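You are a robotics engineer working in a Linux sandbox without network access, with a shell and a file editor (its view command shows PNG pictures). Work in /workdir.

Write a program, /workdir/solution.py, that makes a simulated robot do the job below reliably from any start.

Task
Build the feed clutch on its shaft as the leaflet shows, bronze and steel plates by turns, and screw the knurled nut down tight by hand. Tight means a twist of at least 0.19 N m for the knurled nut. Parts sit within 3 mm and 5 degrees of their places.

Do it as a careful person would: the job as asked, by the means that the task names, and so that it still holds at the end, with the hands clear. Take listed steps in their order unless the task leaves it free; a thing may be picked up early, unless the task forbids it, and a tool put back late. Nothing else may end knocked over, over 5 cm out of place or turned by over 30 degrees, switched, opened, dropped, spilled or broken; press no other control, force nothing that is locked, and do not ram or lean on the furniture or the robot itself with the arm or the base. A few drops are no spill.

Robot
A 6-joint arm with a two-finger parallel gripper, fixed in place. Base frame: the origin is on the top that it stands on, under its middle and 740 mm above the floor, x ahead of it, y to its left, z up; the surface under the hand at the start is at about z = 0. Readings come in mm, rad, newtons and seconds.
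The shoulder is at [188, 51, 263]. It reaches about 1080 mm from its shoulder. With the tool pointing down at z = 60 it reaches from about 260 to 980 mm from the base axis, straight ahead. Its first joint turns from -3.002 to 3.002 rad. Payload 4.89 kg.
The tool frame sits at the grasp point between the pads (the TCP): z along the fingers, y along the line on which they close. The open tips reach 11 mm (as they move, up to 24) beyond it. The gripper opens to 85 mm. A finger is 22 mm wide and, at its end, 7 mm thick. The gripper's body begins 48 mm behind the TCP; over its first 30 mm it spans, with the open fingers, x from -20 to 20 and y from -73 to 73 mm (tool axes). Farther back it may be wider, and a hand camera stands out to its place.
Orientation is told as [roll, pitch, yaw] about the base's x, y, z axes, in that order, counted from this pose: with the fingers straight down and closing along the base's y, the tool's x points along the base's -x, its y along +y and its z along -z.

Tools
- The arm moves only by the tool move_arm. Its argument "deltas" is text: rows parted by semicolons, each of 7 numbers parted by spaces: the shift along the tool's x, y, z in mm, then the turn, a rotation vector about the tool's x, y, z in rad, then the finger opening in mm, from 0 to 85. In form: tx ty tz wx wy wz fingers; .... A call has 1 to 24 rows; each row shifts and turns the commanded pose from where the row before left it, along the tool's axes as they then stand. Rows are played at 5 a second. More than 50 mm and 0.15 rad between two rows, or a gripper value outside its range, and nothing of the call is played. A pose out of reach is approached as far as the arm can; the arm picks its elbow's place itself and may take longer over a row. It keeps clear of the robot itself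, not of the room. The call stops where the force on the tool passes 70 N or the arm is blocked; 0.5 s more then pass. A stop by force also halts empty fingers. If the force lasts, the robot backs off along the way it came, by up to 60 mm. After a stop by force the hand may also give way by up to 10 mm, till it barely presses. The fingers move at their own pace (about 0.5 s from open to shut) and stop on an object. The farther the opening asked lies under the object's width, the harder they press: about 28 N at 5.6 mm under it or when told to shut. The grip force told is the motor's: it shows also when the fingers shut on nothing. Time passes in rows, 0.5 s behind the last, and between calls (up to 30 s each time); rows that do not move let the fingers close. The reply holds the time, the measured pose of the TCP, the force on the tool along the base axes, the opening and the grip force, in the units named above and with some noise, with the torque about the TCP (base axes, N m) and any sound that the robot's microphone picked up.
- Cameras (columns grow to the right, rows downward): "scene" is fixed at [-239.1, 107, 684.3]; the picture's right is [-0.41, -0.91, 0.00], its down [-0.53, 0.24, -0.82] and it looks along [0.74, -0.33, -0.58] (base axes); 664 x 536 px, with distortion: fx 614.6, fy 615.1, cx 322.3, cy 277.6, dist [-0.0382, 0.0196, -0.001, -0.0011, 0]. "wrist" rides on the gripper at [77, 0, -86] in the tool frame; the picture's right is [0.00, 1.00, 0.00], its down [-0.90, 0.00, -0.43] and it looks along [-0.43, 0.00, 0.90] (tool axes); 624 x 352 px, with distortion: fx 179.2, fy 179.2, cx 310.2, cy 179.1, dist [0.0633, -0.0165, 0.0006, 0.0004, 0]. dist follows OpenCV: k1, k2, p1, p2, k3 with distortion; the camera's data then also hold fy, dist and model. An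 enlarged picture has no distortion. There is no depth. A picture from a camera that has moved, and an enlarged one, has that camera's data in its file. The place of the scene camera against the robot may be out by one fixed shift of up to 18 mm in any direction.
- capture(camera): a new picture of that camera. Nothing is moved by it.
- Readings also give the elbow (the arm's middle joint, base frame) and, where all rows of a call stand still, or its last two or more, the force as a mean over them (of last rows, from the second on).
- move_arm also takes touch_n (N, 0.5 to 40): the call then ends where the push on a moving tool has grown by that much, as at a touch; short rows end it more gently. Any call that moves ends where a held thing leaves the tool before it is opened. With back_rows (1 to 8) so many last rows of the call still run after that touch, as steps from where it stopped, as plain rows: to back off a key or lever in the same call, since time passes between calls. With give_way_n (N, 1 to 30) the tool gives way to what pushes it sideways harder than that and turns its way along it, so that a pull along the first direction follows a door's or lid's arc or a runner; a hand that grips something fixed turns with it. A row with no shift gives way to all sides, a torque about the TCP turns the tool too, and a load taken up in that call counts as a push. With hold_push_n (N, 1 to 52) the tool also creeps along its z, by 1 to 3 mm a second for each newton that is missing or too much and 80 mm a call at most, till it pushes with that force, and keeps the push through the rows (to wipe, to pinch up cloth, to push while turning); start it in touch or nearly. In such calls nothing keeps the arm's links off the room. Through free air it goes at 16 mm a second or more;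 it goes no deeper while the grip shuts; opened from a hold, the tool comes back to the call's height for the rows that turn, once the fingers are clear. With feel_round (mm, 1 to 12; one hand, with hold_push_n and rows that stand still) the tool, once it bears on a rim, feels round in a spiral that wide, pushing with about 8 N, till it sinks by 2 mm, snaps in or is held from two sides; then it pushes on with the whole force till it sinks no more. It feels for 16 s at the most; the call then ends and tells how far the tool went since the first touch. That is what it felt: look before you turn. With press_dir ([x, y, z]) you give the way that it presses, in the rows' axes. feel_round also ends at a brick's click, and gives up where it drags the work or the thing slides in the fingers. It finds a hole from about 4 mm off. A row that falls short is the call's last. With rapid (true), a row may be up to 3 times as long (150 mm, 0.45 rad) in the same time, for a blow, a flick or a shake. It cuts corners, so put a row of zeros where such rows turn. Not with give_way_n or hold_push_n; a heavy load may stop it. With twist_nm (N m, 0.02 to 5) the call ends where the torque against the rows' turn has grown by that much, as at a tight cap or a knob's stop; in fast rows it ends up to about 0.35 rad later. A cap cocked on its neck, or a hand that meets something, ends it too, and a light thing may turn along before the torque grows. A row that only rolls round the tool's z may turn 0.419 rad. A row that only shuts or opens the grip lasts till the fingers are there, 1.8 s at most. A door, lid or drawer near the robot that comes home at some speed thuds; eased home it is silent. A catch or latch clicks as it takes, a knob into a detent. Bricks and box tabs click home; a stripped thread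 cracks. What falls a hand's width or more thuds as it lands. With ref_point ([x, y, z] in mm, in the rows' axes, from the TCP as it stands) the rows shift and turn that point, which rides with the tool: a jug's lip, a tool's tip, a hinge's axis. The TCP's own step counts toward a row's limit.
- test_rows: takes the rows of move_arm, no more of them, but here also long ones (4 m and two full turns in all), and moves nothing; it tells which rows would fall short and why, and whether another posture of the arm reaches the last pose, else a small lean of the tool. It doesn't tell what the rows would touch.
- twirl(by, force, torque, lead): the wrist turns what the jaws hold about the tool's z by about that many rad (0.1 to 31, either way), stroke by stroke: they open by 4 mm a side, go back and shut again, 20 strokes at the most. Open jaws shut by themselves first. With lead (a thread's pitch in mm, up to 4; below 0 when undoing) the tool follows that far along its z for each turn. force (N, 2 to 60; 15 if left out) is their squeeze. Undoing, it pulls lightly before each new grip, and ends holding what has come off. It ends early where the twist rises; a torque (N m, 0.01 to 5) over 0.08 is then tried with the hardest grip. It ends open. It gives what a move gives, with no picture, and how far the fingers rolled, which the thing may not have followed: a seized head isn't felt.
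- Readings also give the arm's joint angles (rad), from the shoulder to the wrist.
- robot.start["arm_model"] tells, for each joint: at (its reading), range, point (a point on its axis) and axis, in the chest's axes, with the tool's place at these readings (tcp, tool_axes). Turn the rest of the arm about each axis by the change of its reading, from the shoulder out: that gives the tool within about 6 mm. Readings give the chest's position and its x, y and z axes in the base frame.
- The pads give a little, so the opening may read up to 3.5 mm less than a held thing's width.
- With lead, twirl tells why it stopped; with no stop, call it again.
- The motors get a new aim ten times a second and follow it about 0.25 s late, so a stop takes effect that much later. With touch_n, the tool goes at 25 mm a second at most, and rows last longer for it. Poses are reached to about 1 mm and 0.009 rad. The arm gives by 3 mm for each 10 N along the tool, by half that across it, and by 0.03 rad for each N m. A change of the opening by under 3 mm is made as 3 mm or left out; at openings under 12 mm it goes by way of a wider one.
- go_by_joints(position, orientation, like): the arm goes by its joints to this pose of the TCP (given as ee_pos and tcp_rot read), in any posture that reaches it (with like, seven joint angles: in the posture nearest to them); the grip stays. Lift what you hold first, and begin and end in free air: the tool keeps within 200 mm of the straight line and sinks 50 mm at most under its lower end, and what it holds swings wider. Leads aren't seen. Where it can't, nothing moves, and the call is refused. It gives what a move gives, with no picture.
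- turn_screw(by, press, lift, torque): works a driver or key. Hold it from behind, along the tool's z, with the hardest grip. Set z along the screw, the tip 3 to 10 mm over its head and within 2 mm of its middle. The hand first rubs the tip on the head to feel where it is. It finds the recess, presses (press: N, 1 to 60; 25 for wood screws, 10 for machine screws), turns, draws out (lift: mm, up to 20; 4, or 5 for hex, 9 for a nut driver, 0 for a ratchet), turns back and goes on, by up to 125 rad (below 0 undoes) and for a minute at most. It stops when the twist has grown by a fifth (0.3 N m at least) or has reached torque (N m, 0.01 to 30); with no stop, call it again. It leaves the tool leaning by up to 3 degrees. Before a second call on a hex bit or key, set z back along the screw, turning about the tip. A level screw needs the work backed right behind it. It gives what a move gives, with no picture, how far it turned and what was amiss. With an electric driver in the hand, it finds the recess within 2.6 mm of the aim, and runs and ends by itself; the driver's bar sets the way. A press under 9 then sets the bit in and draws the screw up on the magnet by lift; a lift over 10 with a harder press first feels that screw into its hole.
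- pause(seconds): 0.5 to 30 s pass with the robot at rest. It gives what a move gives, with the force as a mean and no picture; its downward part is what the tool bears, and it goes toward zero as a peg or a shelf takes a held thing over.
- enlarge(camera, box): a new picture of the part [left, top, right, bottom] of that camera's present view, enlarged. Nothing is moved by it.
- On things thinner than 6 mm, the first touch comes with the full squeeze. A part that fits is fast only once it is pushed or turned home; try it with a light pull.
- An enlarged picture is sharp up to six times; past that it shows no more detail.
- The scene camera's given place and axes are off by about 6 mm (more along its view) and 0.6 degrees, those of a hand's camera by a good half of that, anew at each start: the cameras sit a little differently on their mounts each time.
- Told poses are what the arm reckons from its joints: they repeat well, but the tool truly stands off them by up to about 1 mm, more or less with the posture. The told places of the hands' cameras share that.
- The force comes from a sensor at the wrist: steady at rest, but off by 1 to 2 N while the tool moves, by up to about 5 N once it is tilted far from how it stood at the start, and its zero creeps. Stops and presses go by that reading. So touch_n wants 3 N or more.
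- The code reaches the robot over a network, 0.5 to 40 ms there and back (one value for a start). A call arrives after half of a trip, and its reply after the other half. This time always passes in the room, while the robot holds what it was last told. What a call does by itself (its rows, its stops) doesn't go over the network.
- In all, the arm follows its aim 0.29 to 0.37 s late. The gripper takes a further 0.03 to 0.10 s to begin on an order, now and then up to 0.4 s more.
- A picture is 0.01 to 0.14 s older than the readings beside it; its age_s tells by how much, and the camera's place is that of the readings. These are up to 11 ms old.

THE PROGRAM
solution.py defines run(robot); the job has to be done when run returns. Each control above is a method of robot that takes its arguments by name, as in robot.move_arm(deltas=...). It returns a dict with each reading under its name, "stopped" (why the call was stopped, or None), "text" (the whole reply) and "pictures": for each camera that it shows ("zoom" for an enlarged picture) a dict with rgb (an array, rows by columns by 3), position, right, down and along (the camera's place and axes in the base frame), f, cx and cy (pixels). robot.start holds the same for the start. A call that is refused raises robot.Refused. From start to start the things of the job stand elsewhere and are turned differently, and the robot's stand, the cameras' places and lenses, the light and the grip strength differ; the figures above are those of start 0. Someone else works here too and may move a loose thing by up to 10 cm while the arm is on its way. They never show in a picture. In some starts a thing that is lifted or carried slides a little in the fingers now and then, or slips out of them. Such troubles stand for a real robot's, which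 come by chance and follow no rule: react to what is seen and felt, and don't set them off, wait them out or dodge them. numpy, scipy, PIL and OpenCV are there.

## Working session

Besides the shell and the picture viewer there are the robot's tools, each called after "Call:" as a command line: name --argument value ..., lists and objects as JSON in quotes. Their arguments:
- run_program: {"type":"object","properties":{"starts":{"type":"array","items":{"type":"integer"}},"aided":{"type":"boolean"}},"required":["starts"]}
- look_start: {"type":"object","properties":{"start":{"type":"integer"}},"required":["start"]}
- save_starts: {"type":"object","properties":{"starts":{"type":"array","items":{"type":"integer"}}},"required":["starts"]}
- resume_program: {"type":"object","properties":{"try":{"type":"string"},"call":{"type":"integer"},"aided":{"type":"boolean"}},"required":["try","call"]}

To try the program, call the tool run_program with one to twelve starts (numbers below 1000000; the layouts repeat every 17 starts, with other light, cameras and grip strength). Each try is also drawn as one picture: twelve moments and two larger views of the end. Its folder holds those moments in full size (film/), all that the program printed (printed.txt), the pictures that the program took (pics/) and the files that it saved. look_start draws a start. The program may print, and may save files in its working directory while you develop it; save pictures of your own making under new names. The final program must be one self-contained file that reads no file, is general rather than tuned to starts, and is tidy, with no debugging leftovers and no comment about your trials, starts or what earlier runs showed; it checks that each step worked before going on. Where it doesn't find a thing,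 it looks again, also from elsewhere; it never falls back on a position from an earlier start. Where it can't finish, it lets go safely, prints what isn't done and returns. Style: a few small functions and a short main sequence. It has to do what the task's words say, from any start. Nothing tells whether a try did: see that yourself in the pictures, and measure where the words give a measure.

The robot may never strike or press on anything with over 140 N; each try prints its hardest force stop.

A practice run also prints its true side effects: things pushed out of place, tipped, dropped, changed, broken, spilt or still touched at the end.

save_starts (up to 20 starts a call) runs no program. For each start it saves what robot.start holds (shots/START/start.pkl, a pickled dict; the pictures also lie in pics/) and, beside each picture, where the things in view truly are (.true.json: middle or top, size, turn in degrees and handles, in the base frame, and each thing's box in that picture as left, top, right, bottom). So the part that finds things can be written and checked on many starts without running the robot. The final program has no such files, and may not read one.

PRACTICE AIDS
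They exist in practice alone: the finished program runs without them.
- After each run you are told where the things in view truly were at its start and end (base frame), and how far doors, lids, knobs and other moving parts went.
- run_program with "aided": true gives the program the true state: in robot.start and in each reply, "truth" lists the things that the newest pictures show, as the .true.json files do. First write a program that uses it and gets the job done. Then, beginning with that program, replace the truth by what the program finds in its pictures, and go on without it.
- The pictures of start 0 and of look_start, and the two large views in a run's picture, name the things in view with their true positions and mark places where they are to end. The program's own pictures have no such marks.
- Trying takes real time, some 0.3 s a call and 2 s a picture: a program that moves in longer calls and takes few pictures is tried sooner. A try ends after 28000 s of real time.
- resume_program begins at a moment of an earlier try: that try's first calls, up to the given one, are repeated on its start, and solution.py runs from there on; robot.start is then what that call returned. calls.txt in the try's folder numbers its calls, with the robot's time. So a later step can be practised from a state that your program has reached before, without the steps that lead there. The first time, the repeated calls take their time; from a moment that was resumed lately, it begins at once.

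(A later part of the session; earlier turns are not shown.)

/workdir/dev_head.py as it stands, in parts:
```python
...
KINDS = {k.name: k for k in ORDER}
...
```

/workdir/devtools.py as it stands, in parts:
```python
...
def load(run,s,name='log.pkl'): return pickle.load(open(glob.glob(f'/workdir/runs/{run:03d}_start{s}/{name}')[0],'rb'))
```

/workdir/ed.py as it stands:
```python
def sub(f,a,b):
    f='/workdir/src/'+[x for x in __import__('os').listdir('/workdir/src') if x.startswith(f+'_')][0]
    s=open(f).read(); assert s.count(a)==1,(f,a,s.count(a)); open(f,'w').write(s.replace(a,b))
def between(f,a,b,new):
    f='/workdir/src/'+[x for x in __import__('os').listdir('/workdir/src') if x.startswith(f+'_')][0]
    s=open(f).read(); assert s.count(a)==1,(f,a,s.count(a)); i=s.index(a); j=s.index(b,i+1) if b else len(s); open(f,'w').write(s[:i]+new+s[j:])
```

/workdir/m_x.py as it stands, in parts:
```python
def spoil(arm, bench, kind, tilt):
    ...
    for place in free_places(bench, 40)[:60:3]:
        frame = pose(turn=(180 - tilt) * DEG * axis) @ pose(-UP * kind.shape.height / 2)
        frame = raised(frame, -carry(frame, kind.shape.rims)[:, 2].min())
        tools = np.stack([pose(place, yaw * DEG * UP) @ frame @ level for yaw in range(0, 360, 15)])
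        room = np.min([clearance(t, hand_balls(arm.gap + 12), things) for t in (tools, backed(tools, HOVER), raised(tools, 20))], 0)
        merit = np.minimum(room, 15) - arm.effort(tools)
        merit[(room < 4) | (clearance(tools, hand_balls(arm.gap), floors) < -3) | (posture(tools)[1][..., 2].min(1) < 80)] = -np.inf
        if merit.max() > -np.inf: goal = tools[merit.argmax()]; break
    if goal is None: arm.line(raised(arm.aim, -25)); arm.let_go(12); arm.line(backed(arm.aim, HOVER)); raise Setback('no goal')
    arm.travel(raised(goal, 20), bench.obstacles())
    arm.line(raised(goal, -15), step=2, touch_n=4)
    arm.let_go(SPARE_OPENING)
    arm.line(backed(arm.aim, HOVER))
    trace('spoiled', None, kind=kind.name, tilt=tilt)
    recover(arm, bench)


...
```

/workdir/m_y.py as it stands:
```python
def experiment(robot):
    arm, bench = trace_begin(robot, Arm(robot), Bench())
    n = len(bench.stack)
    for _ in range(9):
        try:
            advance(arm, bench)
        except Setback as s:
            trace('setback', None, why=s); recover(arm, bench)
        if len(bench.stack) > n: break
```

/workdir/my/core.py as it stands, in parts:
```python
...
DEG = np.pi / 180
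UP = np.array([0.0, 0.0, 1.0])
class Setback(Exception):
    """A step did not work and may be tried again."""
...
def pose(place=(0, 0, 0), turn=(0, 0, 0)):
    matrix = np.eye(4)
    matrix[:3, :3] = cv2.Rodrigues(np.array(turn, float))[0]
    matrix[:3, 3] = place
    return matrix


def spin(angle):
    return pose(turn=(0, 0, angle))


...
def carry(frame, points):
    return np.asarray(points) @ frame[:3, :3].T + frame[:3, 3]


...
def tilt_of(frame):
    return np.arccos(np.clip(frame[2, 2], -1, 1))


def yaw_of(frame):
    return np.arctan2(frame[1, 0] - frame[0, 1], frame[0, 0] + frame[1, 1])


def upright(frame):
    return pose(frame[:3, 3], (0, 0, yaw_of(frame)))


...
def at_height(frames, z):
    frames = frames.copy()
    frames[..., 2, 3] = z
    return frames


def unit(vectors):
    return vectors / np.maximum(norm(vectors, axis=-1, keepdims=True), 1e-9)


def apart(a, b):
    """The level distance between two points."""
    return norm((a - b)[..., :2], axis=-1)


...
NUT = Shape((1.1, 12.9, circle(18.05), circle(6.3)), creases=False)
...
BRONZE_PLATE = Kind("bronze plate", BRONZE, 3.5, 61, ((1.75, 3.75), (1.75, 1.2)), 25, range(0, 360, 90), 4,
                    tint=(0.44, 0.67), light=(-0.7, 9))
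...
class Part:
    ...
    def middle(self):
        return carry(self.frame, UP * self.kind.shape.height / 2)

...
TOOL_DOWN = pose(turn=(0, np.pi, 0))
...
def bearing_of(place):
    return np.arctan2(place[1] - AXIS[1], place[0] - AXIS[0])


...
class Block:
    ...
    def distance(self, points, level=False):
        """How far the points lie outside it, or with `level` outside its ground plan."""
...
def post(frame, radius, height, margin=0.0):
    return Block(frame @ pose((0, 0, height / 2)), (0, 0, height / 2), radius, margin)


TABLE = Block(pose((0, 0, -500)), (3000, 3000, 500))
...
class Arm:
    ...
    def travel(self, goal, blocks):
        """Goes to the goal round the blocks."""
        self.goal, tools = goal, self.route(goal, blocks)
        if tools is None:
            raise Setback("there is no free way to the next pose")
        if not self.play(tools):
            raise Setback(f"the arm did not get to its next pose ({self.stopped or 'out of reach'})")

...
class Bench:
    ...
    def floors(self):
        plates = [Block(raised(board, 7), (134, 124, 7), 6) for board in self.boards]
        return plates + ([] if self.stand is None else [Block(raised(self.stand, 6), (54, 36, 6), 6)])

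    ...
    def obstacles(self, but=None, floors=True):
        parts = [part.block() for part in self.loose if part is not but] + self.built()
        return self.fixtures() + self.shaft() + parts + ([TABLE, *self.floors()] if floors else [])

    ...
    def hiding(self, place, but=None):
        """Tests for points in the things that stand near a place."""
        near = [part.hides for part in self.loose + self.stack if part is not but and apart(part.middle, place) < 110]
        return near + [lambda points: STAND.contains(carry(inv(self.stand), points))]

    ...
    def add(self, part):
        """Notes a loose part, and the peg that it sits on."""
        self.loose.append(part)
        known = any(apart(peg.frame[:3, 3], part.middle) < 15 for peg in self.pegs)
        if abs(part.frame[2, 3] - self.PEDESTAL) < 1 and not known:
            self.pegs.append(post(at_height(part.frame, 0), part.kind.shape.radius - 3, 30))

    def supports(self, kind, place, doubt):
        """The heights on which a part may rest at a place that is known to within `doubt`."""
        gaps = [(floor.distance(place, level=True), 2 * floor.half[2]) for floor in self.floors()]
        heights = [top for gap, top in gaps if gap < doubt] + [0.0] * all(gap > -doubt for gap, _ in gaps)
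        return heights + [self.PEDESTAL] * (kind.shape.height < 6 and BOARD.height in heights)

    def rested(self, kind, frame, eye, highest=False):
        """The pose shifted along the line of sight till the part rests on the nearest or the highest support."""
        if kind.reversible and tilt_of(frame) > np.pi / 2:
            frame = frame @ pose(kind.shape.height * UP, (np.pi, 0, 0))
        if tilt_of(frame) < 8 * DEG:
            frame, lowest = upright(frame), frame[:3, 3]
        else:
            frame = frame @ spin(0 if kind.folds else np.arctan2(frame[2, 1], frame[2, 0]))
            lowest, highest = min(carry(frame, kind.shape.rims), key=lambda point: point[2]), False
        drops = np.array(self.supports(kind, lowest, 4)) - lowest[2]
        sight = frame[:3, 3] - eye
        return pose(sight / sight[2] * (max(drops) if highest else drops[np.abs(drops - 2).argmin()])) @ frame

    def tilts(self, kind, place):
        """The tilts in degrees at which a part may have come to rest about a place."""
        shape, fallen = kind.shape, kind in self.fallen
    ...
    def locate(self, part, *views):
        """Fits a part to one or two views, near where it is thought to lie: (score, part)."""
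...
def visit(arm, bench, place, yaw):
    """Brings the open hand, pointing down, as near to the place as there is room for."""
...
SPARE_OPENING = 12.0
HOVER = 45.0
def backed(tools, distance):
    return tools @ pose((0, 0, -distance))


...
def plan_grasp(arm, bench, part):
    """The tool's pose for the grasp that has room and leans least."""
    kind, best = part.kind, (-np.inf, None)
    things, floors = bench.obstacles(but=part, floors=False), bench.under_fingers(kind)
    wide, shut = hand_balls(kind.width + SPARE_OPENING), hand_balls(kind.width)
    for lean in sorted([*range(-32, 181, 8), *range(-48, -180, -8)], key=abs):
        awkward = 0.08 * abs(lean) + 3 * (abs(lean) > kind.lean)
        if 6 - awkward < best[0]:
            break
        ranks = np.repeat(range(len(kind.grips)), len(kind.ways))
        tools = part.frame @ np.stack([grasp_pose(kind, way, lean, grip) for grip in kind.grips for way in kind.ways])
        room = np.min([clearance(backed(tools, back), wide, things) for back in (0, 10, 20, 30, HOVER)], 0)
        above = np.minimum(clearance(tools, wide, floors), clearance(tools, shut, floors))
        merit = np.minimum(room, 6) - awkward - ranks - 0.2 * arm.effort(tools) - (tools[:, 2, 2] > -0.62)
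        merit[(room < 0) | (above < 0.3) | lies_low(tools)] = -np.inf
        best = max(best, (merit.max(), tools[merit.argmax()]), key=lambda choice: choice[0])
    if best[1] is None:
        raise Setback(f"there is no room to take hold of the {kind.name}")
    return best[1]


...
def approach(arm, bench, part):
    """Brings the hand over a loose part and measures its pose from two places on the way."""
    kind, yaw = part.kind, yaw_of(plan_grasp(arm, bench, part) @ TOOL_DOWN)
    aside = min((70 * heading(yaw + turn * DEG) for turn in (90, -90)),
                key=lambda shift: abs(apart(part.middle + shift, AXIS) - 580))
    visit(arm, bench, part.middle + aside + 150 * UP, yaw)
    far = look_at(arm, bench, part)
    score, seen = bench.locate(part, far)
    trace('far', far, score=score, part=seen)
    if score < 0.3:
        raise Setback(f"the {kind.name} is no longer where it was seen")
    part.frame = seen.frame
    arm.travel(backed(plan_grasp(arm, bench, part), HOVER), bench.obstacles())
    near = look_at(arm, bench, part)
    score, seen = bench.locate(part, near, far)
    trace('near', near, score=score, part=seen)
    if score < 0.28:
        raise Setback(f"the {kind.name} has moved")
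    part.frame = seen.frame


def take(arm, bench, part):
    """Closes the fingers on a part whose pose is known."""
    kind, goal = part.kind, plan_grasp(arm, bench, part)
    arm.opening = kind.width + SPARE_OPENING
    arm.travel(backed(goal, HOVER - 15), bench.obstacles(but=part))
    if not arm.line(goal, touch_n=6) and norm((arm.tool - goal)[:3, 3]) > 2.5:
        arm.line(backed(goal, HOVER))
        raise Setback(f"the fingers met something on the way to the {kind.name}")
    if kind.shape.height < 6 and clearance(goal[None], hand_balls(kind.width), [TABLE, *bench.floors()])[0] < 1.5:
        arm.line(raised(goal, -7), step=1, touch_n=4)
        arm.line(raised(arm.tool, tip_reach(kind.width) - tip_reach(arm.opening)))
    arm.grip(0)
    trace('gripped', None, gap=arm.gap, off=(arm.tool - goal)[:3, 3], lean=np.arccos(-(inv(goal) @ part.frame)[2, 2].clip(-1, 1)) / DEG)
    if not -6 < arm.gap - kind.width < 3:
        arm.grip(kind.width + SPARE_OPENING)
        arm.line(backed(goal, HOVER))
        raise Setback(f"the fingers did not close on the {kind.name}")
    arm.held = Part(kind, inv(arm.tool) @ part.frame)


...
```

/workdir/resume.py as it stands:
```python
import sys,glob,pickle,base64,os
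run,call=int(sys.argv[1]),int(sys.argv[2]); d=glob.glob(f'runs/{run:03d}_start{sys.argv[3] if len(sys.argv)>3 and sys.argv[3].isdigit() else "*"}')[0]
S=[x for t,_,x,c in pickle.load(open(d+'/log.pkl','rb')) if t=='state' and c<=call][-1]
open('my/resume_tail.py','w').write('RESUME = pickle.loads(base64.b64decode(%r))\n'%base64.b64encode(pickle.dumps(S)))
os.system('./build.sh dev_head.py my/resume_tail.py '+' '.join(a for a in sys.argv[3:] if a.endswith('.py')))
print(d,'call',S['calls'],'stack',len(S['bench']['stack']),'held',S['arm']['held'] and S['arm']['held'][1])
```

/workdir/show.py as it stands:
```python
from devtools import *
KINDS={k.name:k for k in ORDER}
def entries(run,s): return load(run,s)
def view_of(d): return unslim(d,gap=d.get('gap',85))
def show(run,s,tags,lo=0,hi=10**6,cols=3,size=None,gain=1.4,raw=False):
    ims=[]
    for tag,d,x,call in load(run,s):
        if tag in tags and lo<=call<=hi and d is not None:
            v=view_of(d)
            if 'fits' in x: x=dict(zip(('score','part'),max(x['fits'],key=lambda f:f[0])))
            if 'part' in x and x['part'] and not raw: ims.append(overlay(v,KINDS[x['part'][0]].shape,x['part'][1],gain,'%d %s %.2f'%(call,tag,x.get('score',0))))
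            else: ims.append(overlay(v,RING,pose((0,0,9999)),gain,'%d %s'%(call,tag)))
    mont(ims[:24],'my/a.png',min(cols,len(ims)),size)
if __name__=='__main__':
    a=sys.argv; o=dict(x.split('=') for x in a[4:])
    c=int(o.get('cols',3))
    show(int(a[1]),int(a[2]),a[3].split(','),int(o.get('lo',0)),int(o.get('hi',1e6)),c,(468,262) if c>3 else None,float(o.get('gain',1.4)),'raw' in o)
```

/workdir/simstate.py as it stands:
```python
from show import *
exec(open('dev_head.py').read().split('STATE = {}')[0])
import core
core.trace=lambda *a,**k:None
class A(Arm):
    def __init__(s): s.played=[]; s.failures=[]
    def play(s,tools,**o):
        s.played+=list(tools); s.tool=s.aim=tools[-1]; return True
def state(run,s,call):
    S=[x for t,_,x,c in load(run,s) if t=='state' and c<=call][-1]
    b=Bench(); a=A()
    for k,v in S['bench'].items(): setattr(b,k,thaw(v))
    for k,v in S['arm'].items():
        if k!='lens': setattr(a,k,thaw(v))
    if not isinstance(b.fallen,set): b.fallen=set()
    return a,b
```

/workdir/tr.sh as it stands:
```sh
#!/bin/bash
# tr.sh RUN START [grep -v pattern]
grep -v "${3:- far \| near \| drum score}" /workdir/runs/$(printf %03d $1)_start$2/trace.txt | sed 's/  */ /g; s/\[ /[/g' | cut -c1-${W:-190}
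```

View /workdir/my/a.png

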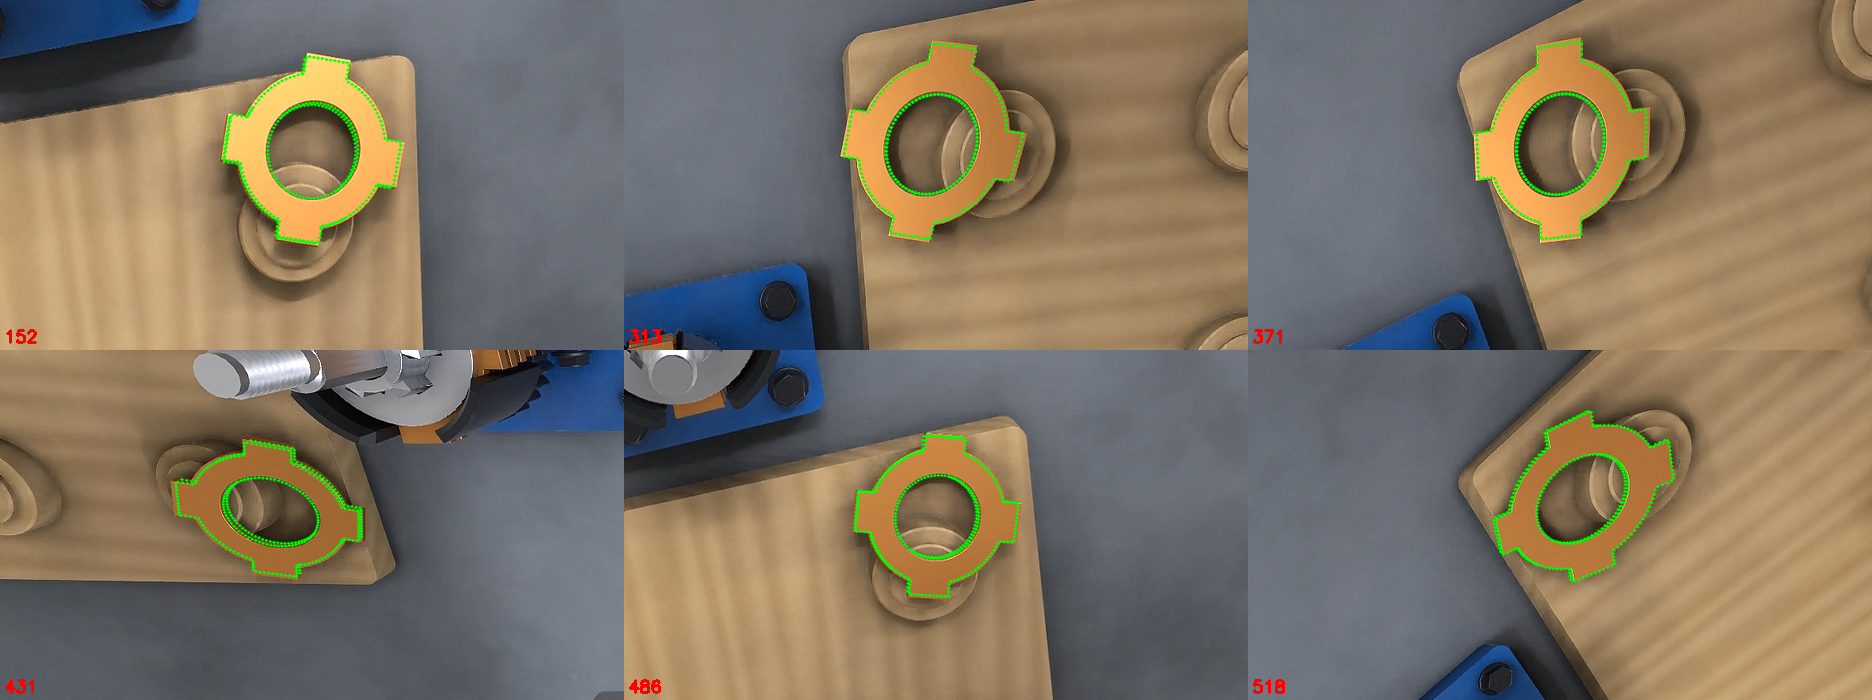

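```bash
cd /workdir && python3 - <<'EOF'
from ed import *
sub('f','''        drops = np.array(self.supports(kind, lowest, 4)) - lowest[2]
        sight = frame[:3, 3] - eye
        return pose(sight / sight[2] * (max(drops) if highest else drops[np.abs(drops - 2).argmin()])) @ frame
''','''        drops = np.array(self.supports(kind, lowest, 4)) - lowest[2]
        sight = frame[:3, 3] - eye
        frames = [pose(sight / sight[2] * drop) @ frame for drop in drops]
        sunk = [min(floor.distance(carry(f, kind.shape.rims)).min() for floor in self.floors()) < -4 for f in frames]
        return frames[np.argmin(100 * np.array(sunk) + (-drops if highest else np.abs(drops - 2)))]
''')
sub('f','''            self.pegs.append(post(at_height(part.frame, 0), part.kind.shape.radius - 3, 30))
''','''            radius = min(part.kind.shape.radius - 3, 22)
            self.pegs += [post(at_height(part.frame, 0), *size) for size in ((radius, self.PEDESTAL), (radius - 6, 30))]
''')
sub('h','''    """The tool's pose for the grasp that has room and leans least."""''','''    """The tool's pose for the grasp that has room and leans least, or None."""''')
sub('h','''    if best[1] is None:
        raise Setback(f"there is no room to take hold of the {kind.name}")
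    return best[1]
''','''    return best[1]
''')
sub('h','''    kind, yaw = part.kind, yaw_of(plan_grasp(arm, bench, part) @ TOOL_DOWN)
''','''    kind, goal = part.kind, plan_grasp(arm, bench, part)
    yaw = bearing_of(part.middle) if goal is None else yaw_of(goal @ TOOL_DOWN)
''')
sub('h','''    arm.travel(backed(plan_grasp(arm, bench, part), HOVER), bench.obstacles())
''','''    goal = plan_grasp(arm, bench, part)
    if goal is None:
        visit(arm, bench, part.middle - aside + 110 * UP, yaw)
    else:
        arm.travel(backed(goal, HOVER), bench.obstacles())
''')
sub('h','''    arm.opening = kind.width + SPARE_OPENING
    arm.travel(backed(goal, HOVER - 15)''','''    if goal is None:
        raise Setback(f"there is no room to take hold of the {kind.name}")
    arm.opening = kind.width + SPARE_OPENING
    arm.travel(backed(goal, HOVER - 15)''')
EOF
./build.sh dev_head.py; cat build.sh; cat > my/t56.py <<'EOF'
import sys; sys.path.insert(0,'.')
from simstate import *
L=load(34,42)
a,b=state(34,42,302)
part=b.loose[-1]
for new in (0,1):
  if new: b.pegs=[post(at_height(p.frame,0),*s) for p in b.pegs for r in [min(p.rounding,22)] for s in ((r,24),(r-6,30))]
  for tag,d,x,call in L:
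    if tag=='fit' and call in (152,313,371,431,486,518):
        sc,(n,f)=max(x['fits'],key=lambda f:f[0])
        if n!='bronze plate' or apart(f[:3,3],np.array([726,-203,0]))>30: continue
        part.frame=b.rested(BRONZE_PLATE,f,view_of(d).eye)
        g=plan_grasp(a,b,part)
        print(call,part.frame[:3,3].round(1),None if g is None else (inv(part.frame)@g)[:3].round(2).tolist())
EOF
python3 my/t56.py; W=170 ./tr.sh 34 42 zzz | awk '$1>=510' | head
```

```text
#!/bin/bash
# build.sh main.py -> solution.py
cd /workdir; cat src/[a-y]_*.py "$@" > solution.py; python3 -m py_compile solution.py
152 [ 726.6 -203.    22.3] [[0.0, 1.0, 0.0, 0.0], [1.0, -0.0, -0.0, 0.0], [-0.0, -0.0, -1.0, 16.65]]
313 [ 726.6 -203.2   21.7] [[0.0, 1.0, -0.0, 0.0], [1.0, -0.0, -0.0, -0.0], [-0.0, -0.0, -1.0, 16.65]]
371 [ 726.9 -202.9   20.2] [[0.0, 1.0, 0.0, 0.0], [0.99, -0.0, 0.14, -2.07], [0.14, -0.0, -0.99, 16.5]]
431 [ 726.6 -203.6   22.4] [[0.0, 1.0, -0.0, 0.0], [1.0, -0.0, -0.0, -0.0], [-0.0, 0.0, -1.0, 16.65]]
486 [ 726.4 -203.5   22.6] [[0.0, 1.0, -0.0, -0.0], [1.0, -0.0, -0.0, 0.0], [-0.0, 0.0, -1.0, 16.65]]
518 [ 726.6 -203.3   22.3] [[0.0, 1.0, -0.0, -0.0], [1.0, -0.0, -0.0, 0.0], [-0.0, 0.0, -1.0, 16.65]]
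152 [ 726.6 -203.    22.3] [[0.0, 1.0, 0.0, 0.0], [1.0, -0.0, -0.0, 0.0], [-0.0, -0.0, -1.0, 16.65]]
313 [ 726.6 -203.2   21.7] [[0.0, 1.0, -0.0, 0.0], [1.0, -0.0, -0.0, -0.0], [-0.0, -0.0, -1.0, 16.65]]
371 [ 726.9 -202.9   20.2] [[0.0, 1.0, 0.0, 0.0], [0.99, -0.0, 0.14, -2.07], [0.14, -0.0, -0.99, 16.5]]
431 [ 726.6 -203.6   22.4] [[0.0, 1.0, -0.0, 0.0], [1.0, -0.0, -0.0, -0.0], [-0.0, 0.0, -1.0, 16.65]]
486 [ 726.4 -203.5   22.6] [[0.0, 1.0, -0.0, -0.0], [1.0, -0.0, -0.0, 0.0], [-0.0, 0.0, -1.0, 16.65]]
518 [ 726.6 -203.3   22.3] [[0.0, 1.0, -0.0, -0.0], [1.0, -0.0, -0.0, 0.0], [-0.0, 0.0, -1.0, 16.65]]
518 survey missing=[]
520 far score=0.86 part=bronze plate [727.2 -204.4 22.6] yaw 71.4 tilt 17.1
522 near score=0.84 part=bronze plate [738.6 -207.4 8.7] yaw 71.3 tilt 17.1
522 setback why=there is no room to take hold of the bronze plate
562 survey missing=['bronze plate']
562 setback why=the bronze plate is nowhere to be seen
565 seated score=0.48 part=bronze plate [619.5 -275.5 74.8] yaw 179.8 tilt 4.2 off=[-0.11 -0.06 -2.38]
567 seated score=0.49 part=bronze plate [619. -275.7 72.7] yaw 178.9 tilt 4.3 off=[-0.59 -0.26 -4.46]
570 seated score=0.46 part=bronze plate [619.5 -275.1 73.8] yaw 179.7 tilt 2.8 off=[-0.08 0.4 -3.45]
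570 drum score=0.60 yaw=-179.71
```

```bash
cd /workdir && python3 resume.py 34 301 42
```

```text
runs/034_start42 call 300 stack 10 held None
```

Call:
resume_program --try "034_start42" --call 300

```text
start 42: the program ran to its end; ended at 784 s after 294 calls; force stops 0; side effects: none; picture: runs/037_start42/film.png
truly, at the start (base frame, mm): thrust ring middle [931.0, -393.0, 26.0], turned 179.0 degrees; clutch drum middle [1041.0, -286.0, 24.0], turned 24.0 degrees; splined hub middle [629.0, -334.0, 28.0], turned 77.0 degrees; lugged bronze plate middle [934.0, -213.0, 26.0], turned 163.0 degrees; splined steel plate middle [459.0, -127.0, 26.0], turned -160.0 degrees; lugged bronze plate middle [842.0, -212.0, 26.0], turned 171.0 degrees; splined steel plate middle [367.0, -131.0, 26.0], turned -126.0 degrees; lugged bronze plate middle [750.0, -210.0, 26.0], turned 179.0 degrees; splined steel plate middle [275.0, -135.0, 26.0], turned -92.0 degrees; lugged bronze plate middle [932.0, -303.0, 26.0], turned -173.0 degrees; splined steel plate middle [463.0, -217.0, 26.0], turned -58.0 degrees; lugged bronze plate middle [840.0, -302.0, 26.0], turned -165.0 degrees; pressure plate middle [350.0, -272.0, 21.0], turned -161.0 degrees; clutch spring middle [282.0, -366.0, 18.0], turned -112.0 degrees; spring collar middle [467.0, -307.0, 27.0], turned -177.0 degrees; knurled nut middle [374.0, -471.0, 7.0], turned 177.0 degrees
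truly, at the end (base frame, mm): clutch drum middle [620.0, -275.0, 62.0], turned 1.0 degrees; splined hub middle [620.0, -275.0, 69.0], turned -1.0 degrees; lugged bronze plate middle [619.0, -275.0, 73.0], turned -180.0 degrees; lugged bronze plate middle [620.0, -275.0, 60.0], turned 180.0 degrees; lugged bronze plate middle [726.0, -203.0, 24.0], turned 161.0 degrees; splined steel plate middle [620.0, -275.0, 76.0], turned -61.0 degrees; lugged bronze plate middle [620.0, -274.0, 66.0], turned -179.0 degrees; lugged bronze plate middle [620.0, -275.0, 54.0], turned -178.0 degrees; pressure plate middle [350.0, -272.0, 21.0], turned -161.0 degrees; clutch spring middle [283.0, -366.0, 18.0], turned -112.0 degrees; spring collar middle [467.0, -307.0, 27.0], turned -177.0 degrees; knurled nut middle [374.0, -471.0, 7.0], turned 177.0 degrees; parts board middle [371.0, -216.0, 14.0], turned -177.0 degrees; leaflet middle [665.0, -558.0, 133.0], turned 177.0 degrees
Setback: there is no room to take hold of the bronze plate.
Setback: there is no room to take hold of the bronze plate.
Setback: the bronze plate is nowhere to be seen.
Setback: there is no room to take hold of the bronze plate.
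Setback: there is no room to take hold of the bronze plate.
Setback: the bronze plate is nowhere to be seen.
Setback: there is no room to take hold of the bronze plate.
Setback: there is no room to take hold of the bronze plate.
Setback: the bronze plate is nowhere to be seen.
Setback: there is no room to take hold of the bronze plate.
Not done: fit the bronze plate, fit the pressure plate, fit the clutch spring, fit the spring collar, fit the knurled nut, tighten the knurled nut.
```

```bash
cd /workdir; W=170 ./tr.sh 37 42 zzz | head -24; python3 show.py 37 42 far,near hi=330 cols=2
```

```text
302 seated score=0.74 part=steel plate [619.6 -275.6 75.3] yaw 178.4 tilt 0.3 off=[0.06 -0.13 0.91]
302 drum score=0.52 yaw=-179.70
304 far score=0.83 part=bronze plate [729.8 -209.1 8.5] yaw 71.4 tilt 16.7
306 near score=0.83 part=bronze plate [733. -200.4 8.4] yaw 71.3 tilt 16.6
306 setback why=there is no room to take hold of the bronze plate
311 survey missing=[]
313 far score=0.83 part=bronze plate [729.8 -208.5 8.5] yaw 71.4 tilt 16.7
315 near score=0.83 part=bronze plate [733.6 -199.5 8.4] yaw 71.3 tilt 16.6
315 setback why=there is no room to take hold of the bronze plate
355 survey missing=['bronze plate']
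355 setback why=the bronze plate is nowhere to be seen
358 seated score=0.46 part=bronze plate [617.9 -275.1 73.2] yaw -179.0 tilt 14.4 off=[-1.67 0.38 -4.02]
360 seated score=0.43 part=bronze plate [619.5 -275.3 74.4] yaw -179.6 tilt 0.1 off=[-0.07 0.21 -2.83]
362 seated score=0.44 part=bronze plate [618.9 -275.7 74.6] yaw -151.4 tilt 4.5 off=[-0.62 -0.21 -2.56]
362 drum score=0.65 yaw=-179.66
416 survey missing=[]
418 far score=0.82 part=bronze plate [729.7 -208.8 8.4] yaw 71.4 tilt 16.5
420 near score=0.82 part=bronze plate [733.6 -199.6 8.4] yaw 71.3 tilt 16.5
420 setback why=there is no room to take hold of the bronze plate
425 survey missing=[]
427 far score=0.85 part=bronze plate [726.7 -203.3 22.4] yaw 71.2 tilt 16.7
429 near score=0.84 part=bronze plate [739.1 -207.2 8.4] yaw 71.2 tilt 16.7
429 setback why=there is no room to take hold of the bronze plate
471 survey missing=['bronze plate']
```

View /workdir/my/a.png

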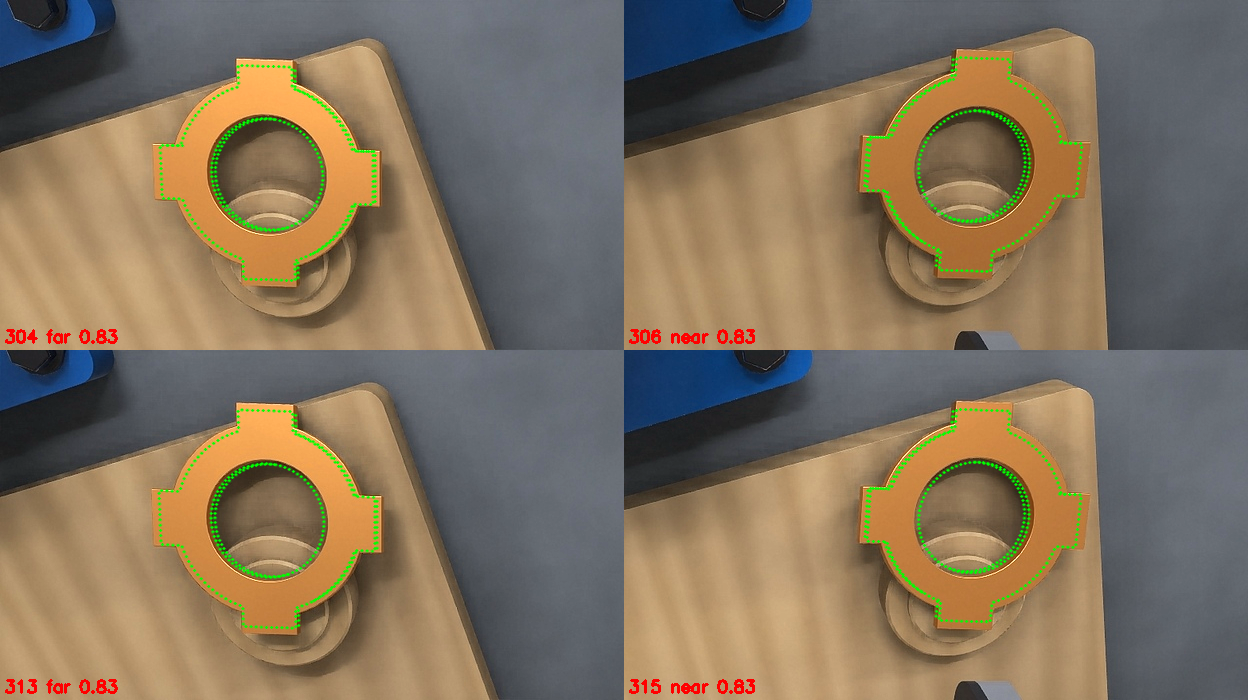

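```bash
cd /workdir && python3 - <<'EOF'
from ed import *
between('f','''    def rested(''','''    def tilts(''','''    def rested(self, kind, frame, eye, highest=False):
        """The pose shifted along the line of sight till the part rests on the nearest or the highest support."""
        if kind.reversible and tilt_of(frame) > np.pi / 2:
            frame = frame @ pose(kind.shape.height * UP, (np.pi, 0, 0))
        sight = unit(frame[:3, 3] - eye)
        if tilt_of(frame) < 8 * DEG:
            drops = np.array(self.supports(kind, frame[:3, 3], 4)) - frame[2, 3]
            return pose(sight / sight[2] * (max(drops) if highest else drops[np.abs(drops - 2).argmin()])) @ upright(frame)
        frame = frame @ spin(0 if kind.folds else np.arctan2(frame[2, 1], frame[2, 0]))
        shifts = np.arange(-20, 20, 0.5)[:, None] * sight
        rims = carry(frame, kind.shape.rims) + shifts[:, None]
        gaps = np.min([floor.distance(rims).min(1) for floor in (TABLE, *self.floors())], 0)
        return pose(shifts[np.argmin(np.abs(np.minimum(gaps, 2)) + 0.25 * norm(shifts, axis=1))]) @ frame

''')
EOF
./build.sh dev_head.py; cat > my/t57.py <<'EOF'
import sys; sys.path.insert(0,'.')
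from simstate import *
import glob
from multiprocessing import Pool
def job(rs):
    run,s=rs; L=load(run,s); out=[]
    far=None; n=0
    for tag,d,x,call in L:
        if tag=='far': far=(d,x,call)
        if tag=='near' and tilt_of(x['part'][1])>8*DEG and n<(3 if s==42 else 1):
            n+=1
            a,b=state(run,s,call); k=KINDS[x['part'][0]]
            part=min((p for p in b.loose if p.kind is k),key=lambda p:norm(p.middle-Part(k,x['part'][1]).middle))
            vf,vn=view_of(far[0]),view_of(d)
            for v in (vf,vn): v.blockers=v.blockers[:1]+b.hiding(part.middle,but=part)
            s1,p1=b.locate(part,vf); part.frame=p1.frame
            s2,p2=b.locate(part,vn,vf)
            out.append('%d/%d %d %s old %s new far %s near %s tilt %.0f %.2f %s'%(run,s,call,k.name,Part(k,x['part'][1]).middle.round(1),p1.middle.round(1),p2.middle.round(1),tilt_of(p2.frame)/DEG,s2,plan_grasp(a,b,p2) is not None))
    return out
jobs=[(37,42)]+[(int(d[5:8]),int(d.split('start')[1])) for d in sorted(glob.glob('runs/03[34]_start*')) if d!='runs/034_start42']
with Pool(2) as p:
    for o in p.imap(job,jobs):
        if o: print('\n'.join(o))
EOF
python3 my/t57.py
```

```text
37/42 306 bronze plate old [ 732.5 -200.3   10.1] new far [ 726.3 -203.2   24. ] near [ 726.1 -203.9   23.5] tilt 16 0.81 True
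37/42 315 bronze plate old [ 733.1 -199.4   10.1] new far [ 726.4 -202.6   24. ] near [ 726.6 -203.1   23.7] tilt 17 0.80 True
37/42 420 bronze plate old [ 733.1 -199.4   10. ] new far [ 726.2 -203.1   24. ] near [ 726.4 -203.2   24. ] tilt 16 0.80 True
33/17 344 knurled nut old [ 299.4 -421.3   14.5] new far [ 299.3 -421.1   14.7] near [ 299.4 -421.3   14.3] tilt 32 0.77 True
33/18 369 knurled nut old [ 270.8 -376.9   13.4] new far [ 271.1 -376.3   15.6] near [ 270.5 -377.1   15.7] tilt 27 0.79 True
33/23 110 splined hub old [ 988.6 -278.    28.5] new far [ 988.9 -277.9   28.7] near [ 988.3 -277.7   29.1] tilt 21 0.52 False
33/25 105 splined hub old [ 628.4 -333.7   28.1] new far [ 628.3 -333.3   28.4] near [ 628.4 -333.7   28.3] tilt 19 0.54 False
33/27 141 splined hub old [  33.2 -417.2   22.4] new far [  32.2 -425.3   22.6] near [  21.5 -423.6   21. ] tilt 0 0.09 False
33/30 319 clutch spring old [ 450.1 -271.1   16.1] new far [ 448.3 -270.9   16.5] near [ 449.6 -271.2   16.5] tilt 31 0.57 True
34/26 102 splined hub old [ 893.6 -404.7   28.5] new far [ 893.2 -403.2   29.3] near [ 893.6 -404.7   28.6] tilt 21 0.52 False
34/29 369 clutch spring old [ 207.3 -407.3   16.5] new far [ 207.6 -406.3   17.5] near [ 207.1 -407.4   16.4] tilt 35 0.59 True
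34/31 307 clutch spring old [ 398.4 -366.1   15.4] new far [ 398.4 -366.1   16.3] near [ 398.4 -366.1   16.1] tilt 27 0.66 True
34/32 324 clutch spring old [241.4 140.8  15.5] new far [241.4 140.1  15.4] near [241.3 140.7  15.8] tilt 27 0.73 True
```

```bash
cd /workdir && ls runs/033_start18 | head; python3 - <<'EOF'
import json,glob
for s,n in ((1,'nut'),(0,'nut'),(13,'spring'),(12,'spring'),(14,'spring'),(6,'hub')):
    for f in glob.glob(f'shots/{s}/**/*.true.json',recursive=True):
        j=json.load(open(f)); j=j if isinstance(j,list) else j.get('things',j)
        r=[t for t in j if n in str(t.get('name'))]
        if r: print(s,r[0].get('name'),r[0].get('middle')); break
EOF
sed -n '/33.18/,+3p' summ.txt 2>/dev/null | head -3; ./tr.sh 33 18 zzz | grep -A4 "far.*nut" | head
```

```text
calls.txt
film
film.png
log.pkl
pics
printed.txt
solution.py
trace.txt
1 knurled nut None
0 knurled nut None
13 clutch spring None
12 clutch spring None
14 clutch spring None
6 splined hub None
367 far score=0.79 part=knurled nut [270.8 -373.8 7.2] yaw 87.6 tilt 27.1
369 near score=0.80 part=knurled nut [270.9 -373.8 7.2] yaw 87.1 tilt 26.9
372 gripped gap=35.30 off=[0.06 -0.46 0.39] lean=0.00
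375 held score=0.79 part=knurled nut [569.7 -324.6 145.5] yaw 120.2 tilt 0.9 expected=[570.1 -325.2 145.5]
381 started at=[-0.13 -0.1 132.61] stop=
```

```bash
cd /workdir && python3 - <<'EOF'
import json,glob
for s,n in ((1,'nut'),(0,'nut'),(13,'spring'),(12,'spring'),(14,'spring'),(6,'hub')):
    for f in glob.glob(f'shots/{s}/**/*.true.json',recursive=True):
        j=json.load(open(f)); j=j if isinstance(j,list) else j.get('things',j)
        r=[t for t in j if n in str(t.get('name'))]
        if r: print(s,{k:v for k,v in r[0].items() if k!='box'}); break
EOF
cat > my/t58.py <<'EOF'
import sys; sys.path.insert(0,'.')
from simstate import *
a,b=state(33,18,369)
for tag,d,x,call in load(33,18):
    if tag=='near' and call==369:
        f=x['part'][1]; rims=carry(f,NUT.rims); print([round(fl.distance(rims).min(),1) for fl in (TABLE,*b.floors())])
EOF
python3 my/t58.py
```

```text
1 {'name': 'knurled nut', 'centre': [271.0, -376.0, 14.0], 'size': [36.0, 36.0, 14.0], 'yaw': -99.0, 'tilt': 28, 'foot_top_z': [-1.0, 29.0]}
0 {'name': 'knurled nut', 'centre': [299.0, -420.0, 15.0], 'size': [36.0, 36.0, 14.0], 'yaw': 82.0, 'tilt': 33, 'foot_top_z': [-2.0, 32.0]}
13 {'name': 'clutch spring', 'centre': [448.0, -271.0, 18.0], 'size': [32.0, 32.0, 23.0], 'yaw': 48.0, 'tilt': 32, 'foot_top_z': [-4.0, 40.0]}
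12 {'name': 'clutch spring', 'centre': [208.0, -407.0, 18.0], 'size': [32.0, 32.0, 23.0], 'yaw': -92.0, 'tilt': 35, 'foot_top_z': [-1.0, 38.0]}
14 {'name': 'clutch spring', 'centre': [399.0, -366.0, 18.0], 'size': [32.0, 32.0, 23.0], 'yaw': 1.0, 'tilt': 31, 'foot_top_z': [-2.0, 38.0]}
6 {'name': 'splined hub', 'centre': [990.0, -279.0, 29.0], 'size': [50.0, 50.0, 42.0], 'yaw': 24.0, 'tilt': 22, 'foot_top_z': [-1.0, 58.0]}
[np.float64(0.0), np.float64(346.5), np.float64(-1.3), np.float64(221.4)]
```

```bash
cd /workdir && python3 - <<'EOF'
from ed import *
sub('f','''        gaps = np.min([floor.distance(rims).min(1) for floor in (TABLE, *self.floors())], 0)
        return pose(shifts[np.argmin(np.abs(np.minimum(gaps, 2)) + 0.25 * norm(shifts, axis=1))]) @ frame
''','''        gaps = np.array([floor.distance(rims).min(1) for floor in (TABLE, *self.floors())])
        afloat, sunk = np.abs(gaps).min(0).clip(0, 2), (-2 - gaps.min(0)).clip(0)
        return pose(shifts[np.argmin(afloat + 3 * sunk + 0.25 * norm(shifts, axis=1))]) @ frame
''')
EOF
./build.sh dev_head.py; python3 my/t57.py | cut -c1-150;  python3 resume.py 34 301 42 m_y.py
```

```text
37/42 306 bronze plate old [ 732.5 -200.3   10.1] new far [ 726.3 -203.2   24. ] near [ 726.1 -203.9   23.5] tilt 16 0.81 True
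37/42 315 bronze plate old [ 733.1 -199.4   10.1] new far [ 726.4 -202.6   24. ] near [ 726.6 -203.1   23.7] tilt 17 0.80 True
37/42 420 bronze plate old [ 733.1 -199.4   10. ] new far [ 726.2 -203.1   24. ] near [ 726.4 -203.2   24. ] tilt 16 0.80 True
33/17 344 knurled nut old [ 299.4 -421.3   14.5] new far [ 299.3 -421.1   14.7] near [ 299.4 -421.3   14.3] tilt 32 0.77 True
33/18 369 knurled nut old [ 270.8 -376.9   13.4] new far [ 270.6 -377.1   13.3] near [ 270.7 -377.    13.7] tilt 27 0.79 True
33/23 110 splined hub old [ 988.6 -278.    28.5] new far [ 989.1 -278.1   28.2] near [ 988.7 -278.1   28.3] tilt 21 0.52 False
33/25 105 splined hub old [ 628.4 -333.7   28.1] new far [ 628.3 -333.3   28.4] near [ 628.4 -333.7   28.3] tilt 19 0.54 False
33/27 141 splined hub old [  33.2 -417.2   22.4] new far [  32.2 -425.3   22.6] near [  21.5 -423.6   21. ] tilt 0 0.09 False
33/30 319 clutch spring old [ 450.1 -271.1   16.1] new far [ 448.5 -270.6   15.5] near [ 449.6 -271.1   16.4] tilt 31 0.57 True
34/26 102 splined hub old [ 893.6 -404.7   28.5] new far [ 893.5 -403.6   28.4] near [ 893.6 -404.7   28.6] tilt 21 0.52 False
34/29 369 clutch spring old [ 207.3 -407.3   16.5] new far [ 207.6 -406.3   17.5] near [ 207.1 -407.4   16.4] tilt 35 0.59 True
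34/31 307 clutch spring old [ 398.4 -366.1   15.4] new far [ 398.4 -366.1   16.3] near [ 398.4 -366.1   16.1] tilt 27 0.66 True
34/32 324 clutch spring old [241.4 140.8  15.5] new far [241.4 140.1  15.4] near [241.3 140.7  15.8] tilt 27 0.73 True
runs/034_start42 call 300 stack 10 held None
```

Call:
resume_program --try "034_start42" --call 300

```text
start 42: the program ran to its end; ended at 402 s after 2 calls; force stops 0; side effects: none; picture: runs/038_start42/film.png
truly, at the start (base frame, mm): thrust ring middle [931.0, -393.0, 26.0], turned 179.0 degrees; clutch drum middle [1041.0, -286.0, 24.0], turned 24.0 degrees; splined hub middle [629.0, -334.0, 28.0], turned 77.0 degrees; lugged bronze plate middle [934.0, -213.0, 26.0], turned 163.0 degrees; splined steel plate middle [459.0, -127.0, 26.0], turned -160.0 degrees; lugged bronze plate middle [842.0, -212.0, 26.0], turned 171.0 degrees; splined steel plate middle [367.0, -131.0, 26.0], turned -126.0 degrees; lugged bronze plate middle [750.0, -210.0, 26.0], turned 179.0 degrees; splined steel plate middle [275.0, -135.0, 26.0], turned -92.0 degrees; lugged bronze plate middle [932.0, -303.0, 26.0], turned -173.0 degrees; splined steel plate middle [463.0, -217.0, 26.0], turned -58.0 degrees; lugged bronze plate middle [840.0, -302.0, 26.0], turned -165.0 degrees; pressure plate middle [350.0, -272.0, 21.0], turned -161.0 degrees; clutch spring middle [282.0, -366.0, 18.0], turned -112.0 degrees; spring collar middle [467.0, -307.0, 27.0], turned -177.0 degrees; knurled nut middle [374.0, -471.0, 7.0], turned 177.0 degrees
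truly, at the end (base frame, mm): clutch drum middle [620.0, -275.0, 62.0], turned 1.0 degrees; splined hub middle [620.0, -275.0, 69.0], turned -1.0 degrees; lugged bronze plate middle [619.0, -275.0, 73.0], turned -180.0 degrees; lugged bronze plate middle [620.0, -275.0, 60.0], turned 180.0 degrees; lugged bronze plate middle [726.0, -203.0, 24.0], turned 161.0 degrees; splined steel plate middle [620.0, -275.0, 76.0], turned -61.0 degrees; lugged bronze plate middle [620.0, -274.0, 66.0], turned -179.0 degrees; lugged bronze plate middle [620.0, -275.0, 54.0], turned -178.0 degrees; pressure plate middle [350.0, -272.0, 21.0], turned -161.0 degrees; clutch spring middle [283.0, -366.0, 18.0], turned -112.0 degrees; spring collar middle [467.0, -307.0, 27.0], turned -177.0 degrees; knurled nut middle [374.0, -471.0, 7.0], turned 177.0 degrees; parts board middle [840.0, -297.0, 14.0], turned 179.0 degrees; leaflet middle [665.0, -558.0, 133.0], turned 177.0 degrees; parts board middle [371.0, -216.0, 14.0], turned -177.0 degrees
```

```bash
cd /workdir && python3 resume.py 34 301 42
```

```text
runs/034_start42 call 300 stack 10 held None
```

Call:
resume_program --try "034_start42" --call 300

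```text
start 42: the program ran to its end; ended at 712 s after 112 calls; force stops 0; side effects: none; picture: runs/039_start42/film.png
truly, at the start (base frame, mm): thrust ring middle [931.0, -393.0, 26.0], turned 179.0 degrees; clutch drum middle [1041.0, -286.0, 24.0], turned 24.0 degrees; splined hub middle [629.0, -334.0, 28.0], turned 77.0 degrees; lugged bronze plate middle [934.0, -213.0, 26.0], turned 163.0 degrees; splined steel plate middle [459.0, -127.0, 26.0], turned -160.0 degrees; lugged bronze plate middle [842.0, -212.0, 26.0], turned 171.0 degrees; splined steel plate middle [367.0, -131.0, 26.0], turned -126.0 degrees; lugged bronze plate middle [750.0, -210.0, 26.0], turned 179.0 degrees; splined steel plate middle [275.0, -135.0, 26.0], turned -92.0 degrees; lugged bronze plate middle [932.0, -303.0, 26.0], turned -173.0 degrees; splined steel plate middle [463.0, -217.0, 26.0], turned -58.0 degrees; lugged bronze plate middle [840.0, -302.0, 26.0], turned -165.0 degrees; pressure plate middle [350.0, -272.0, 21.0], turned -161.0 degrees; clutch spring middle [282.0, -366.0, 18.0], turned -112.0 degrees; spring collar middle [467.0, -307.0, 27.0], turned -177.0 degrees; knurled nut middle [374.0, -471.0, 7.0], turned 177.0 degrees
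truly, at the end (base frame, mm): clutch drum middle [620.0, -275.0, 62.0], turned 1.0 degrees; lugged bronze plate middle [619.0, -275.0, 73.0], turned 179.0 degrees; lugged bronze plate middle [620.0, -275.0, 60.0], turned 179.0 degrees; lugged bronze plate middle [620.0, -276.0, 79.0], turned 179.0 degrees; lugged bronze plate middle [620.0, -274.0, 66.0], turned 180.0 degrees; lugged bronze plate middle [620.0, -275.0, 54.0], turned -179.0 degrees; pressure plate middle [620.0, -275.0, 87.0], turned -121.0 degrees; clutch spring middle [619.0, -274.0, 105.0], turned -64.0 degrees; spring collar middle [620.0, -275.0, 119.0], turned -159.0 degrees; knurled nut middle [620.0, -275.0, 130.0], turned -157.0 degrees; leaflet middle [665.0, -558.0, 133.0], turned 177.0 degrees; parts board middle [840.0, -297.0, 14.0], turned 179.0 degrees; parts board middle [371.0, -216.0, 14.0], turned -177.0 degrees
The clutch is built and its nut is tight.
```

```bash
cd /workdir && ./build.sh dev_head.py
```

```text
(no output)
```

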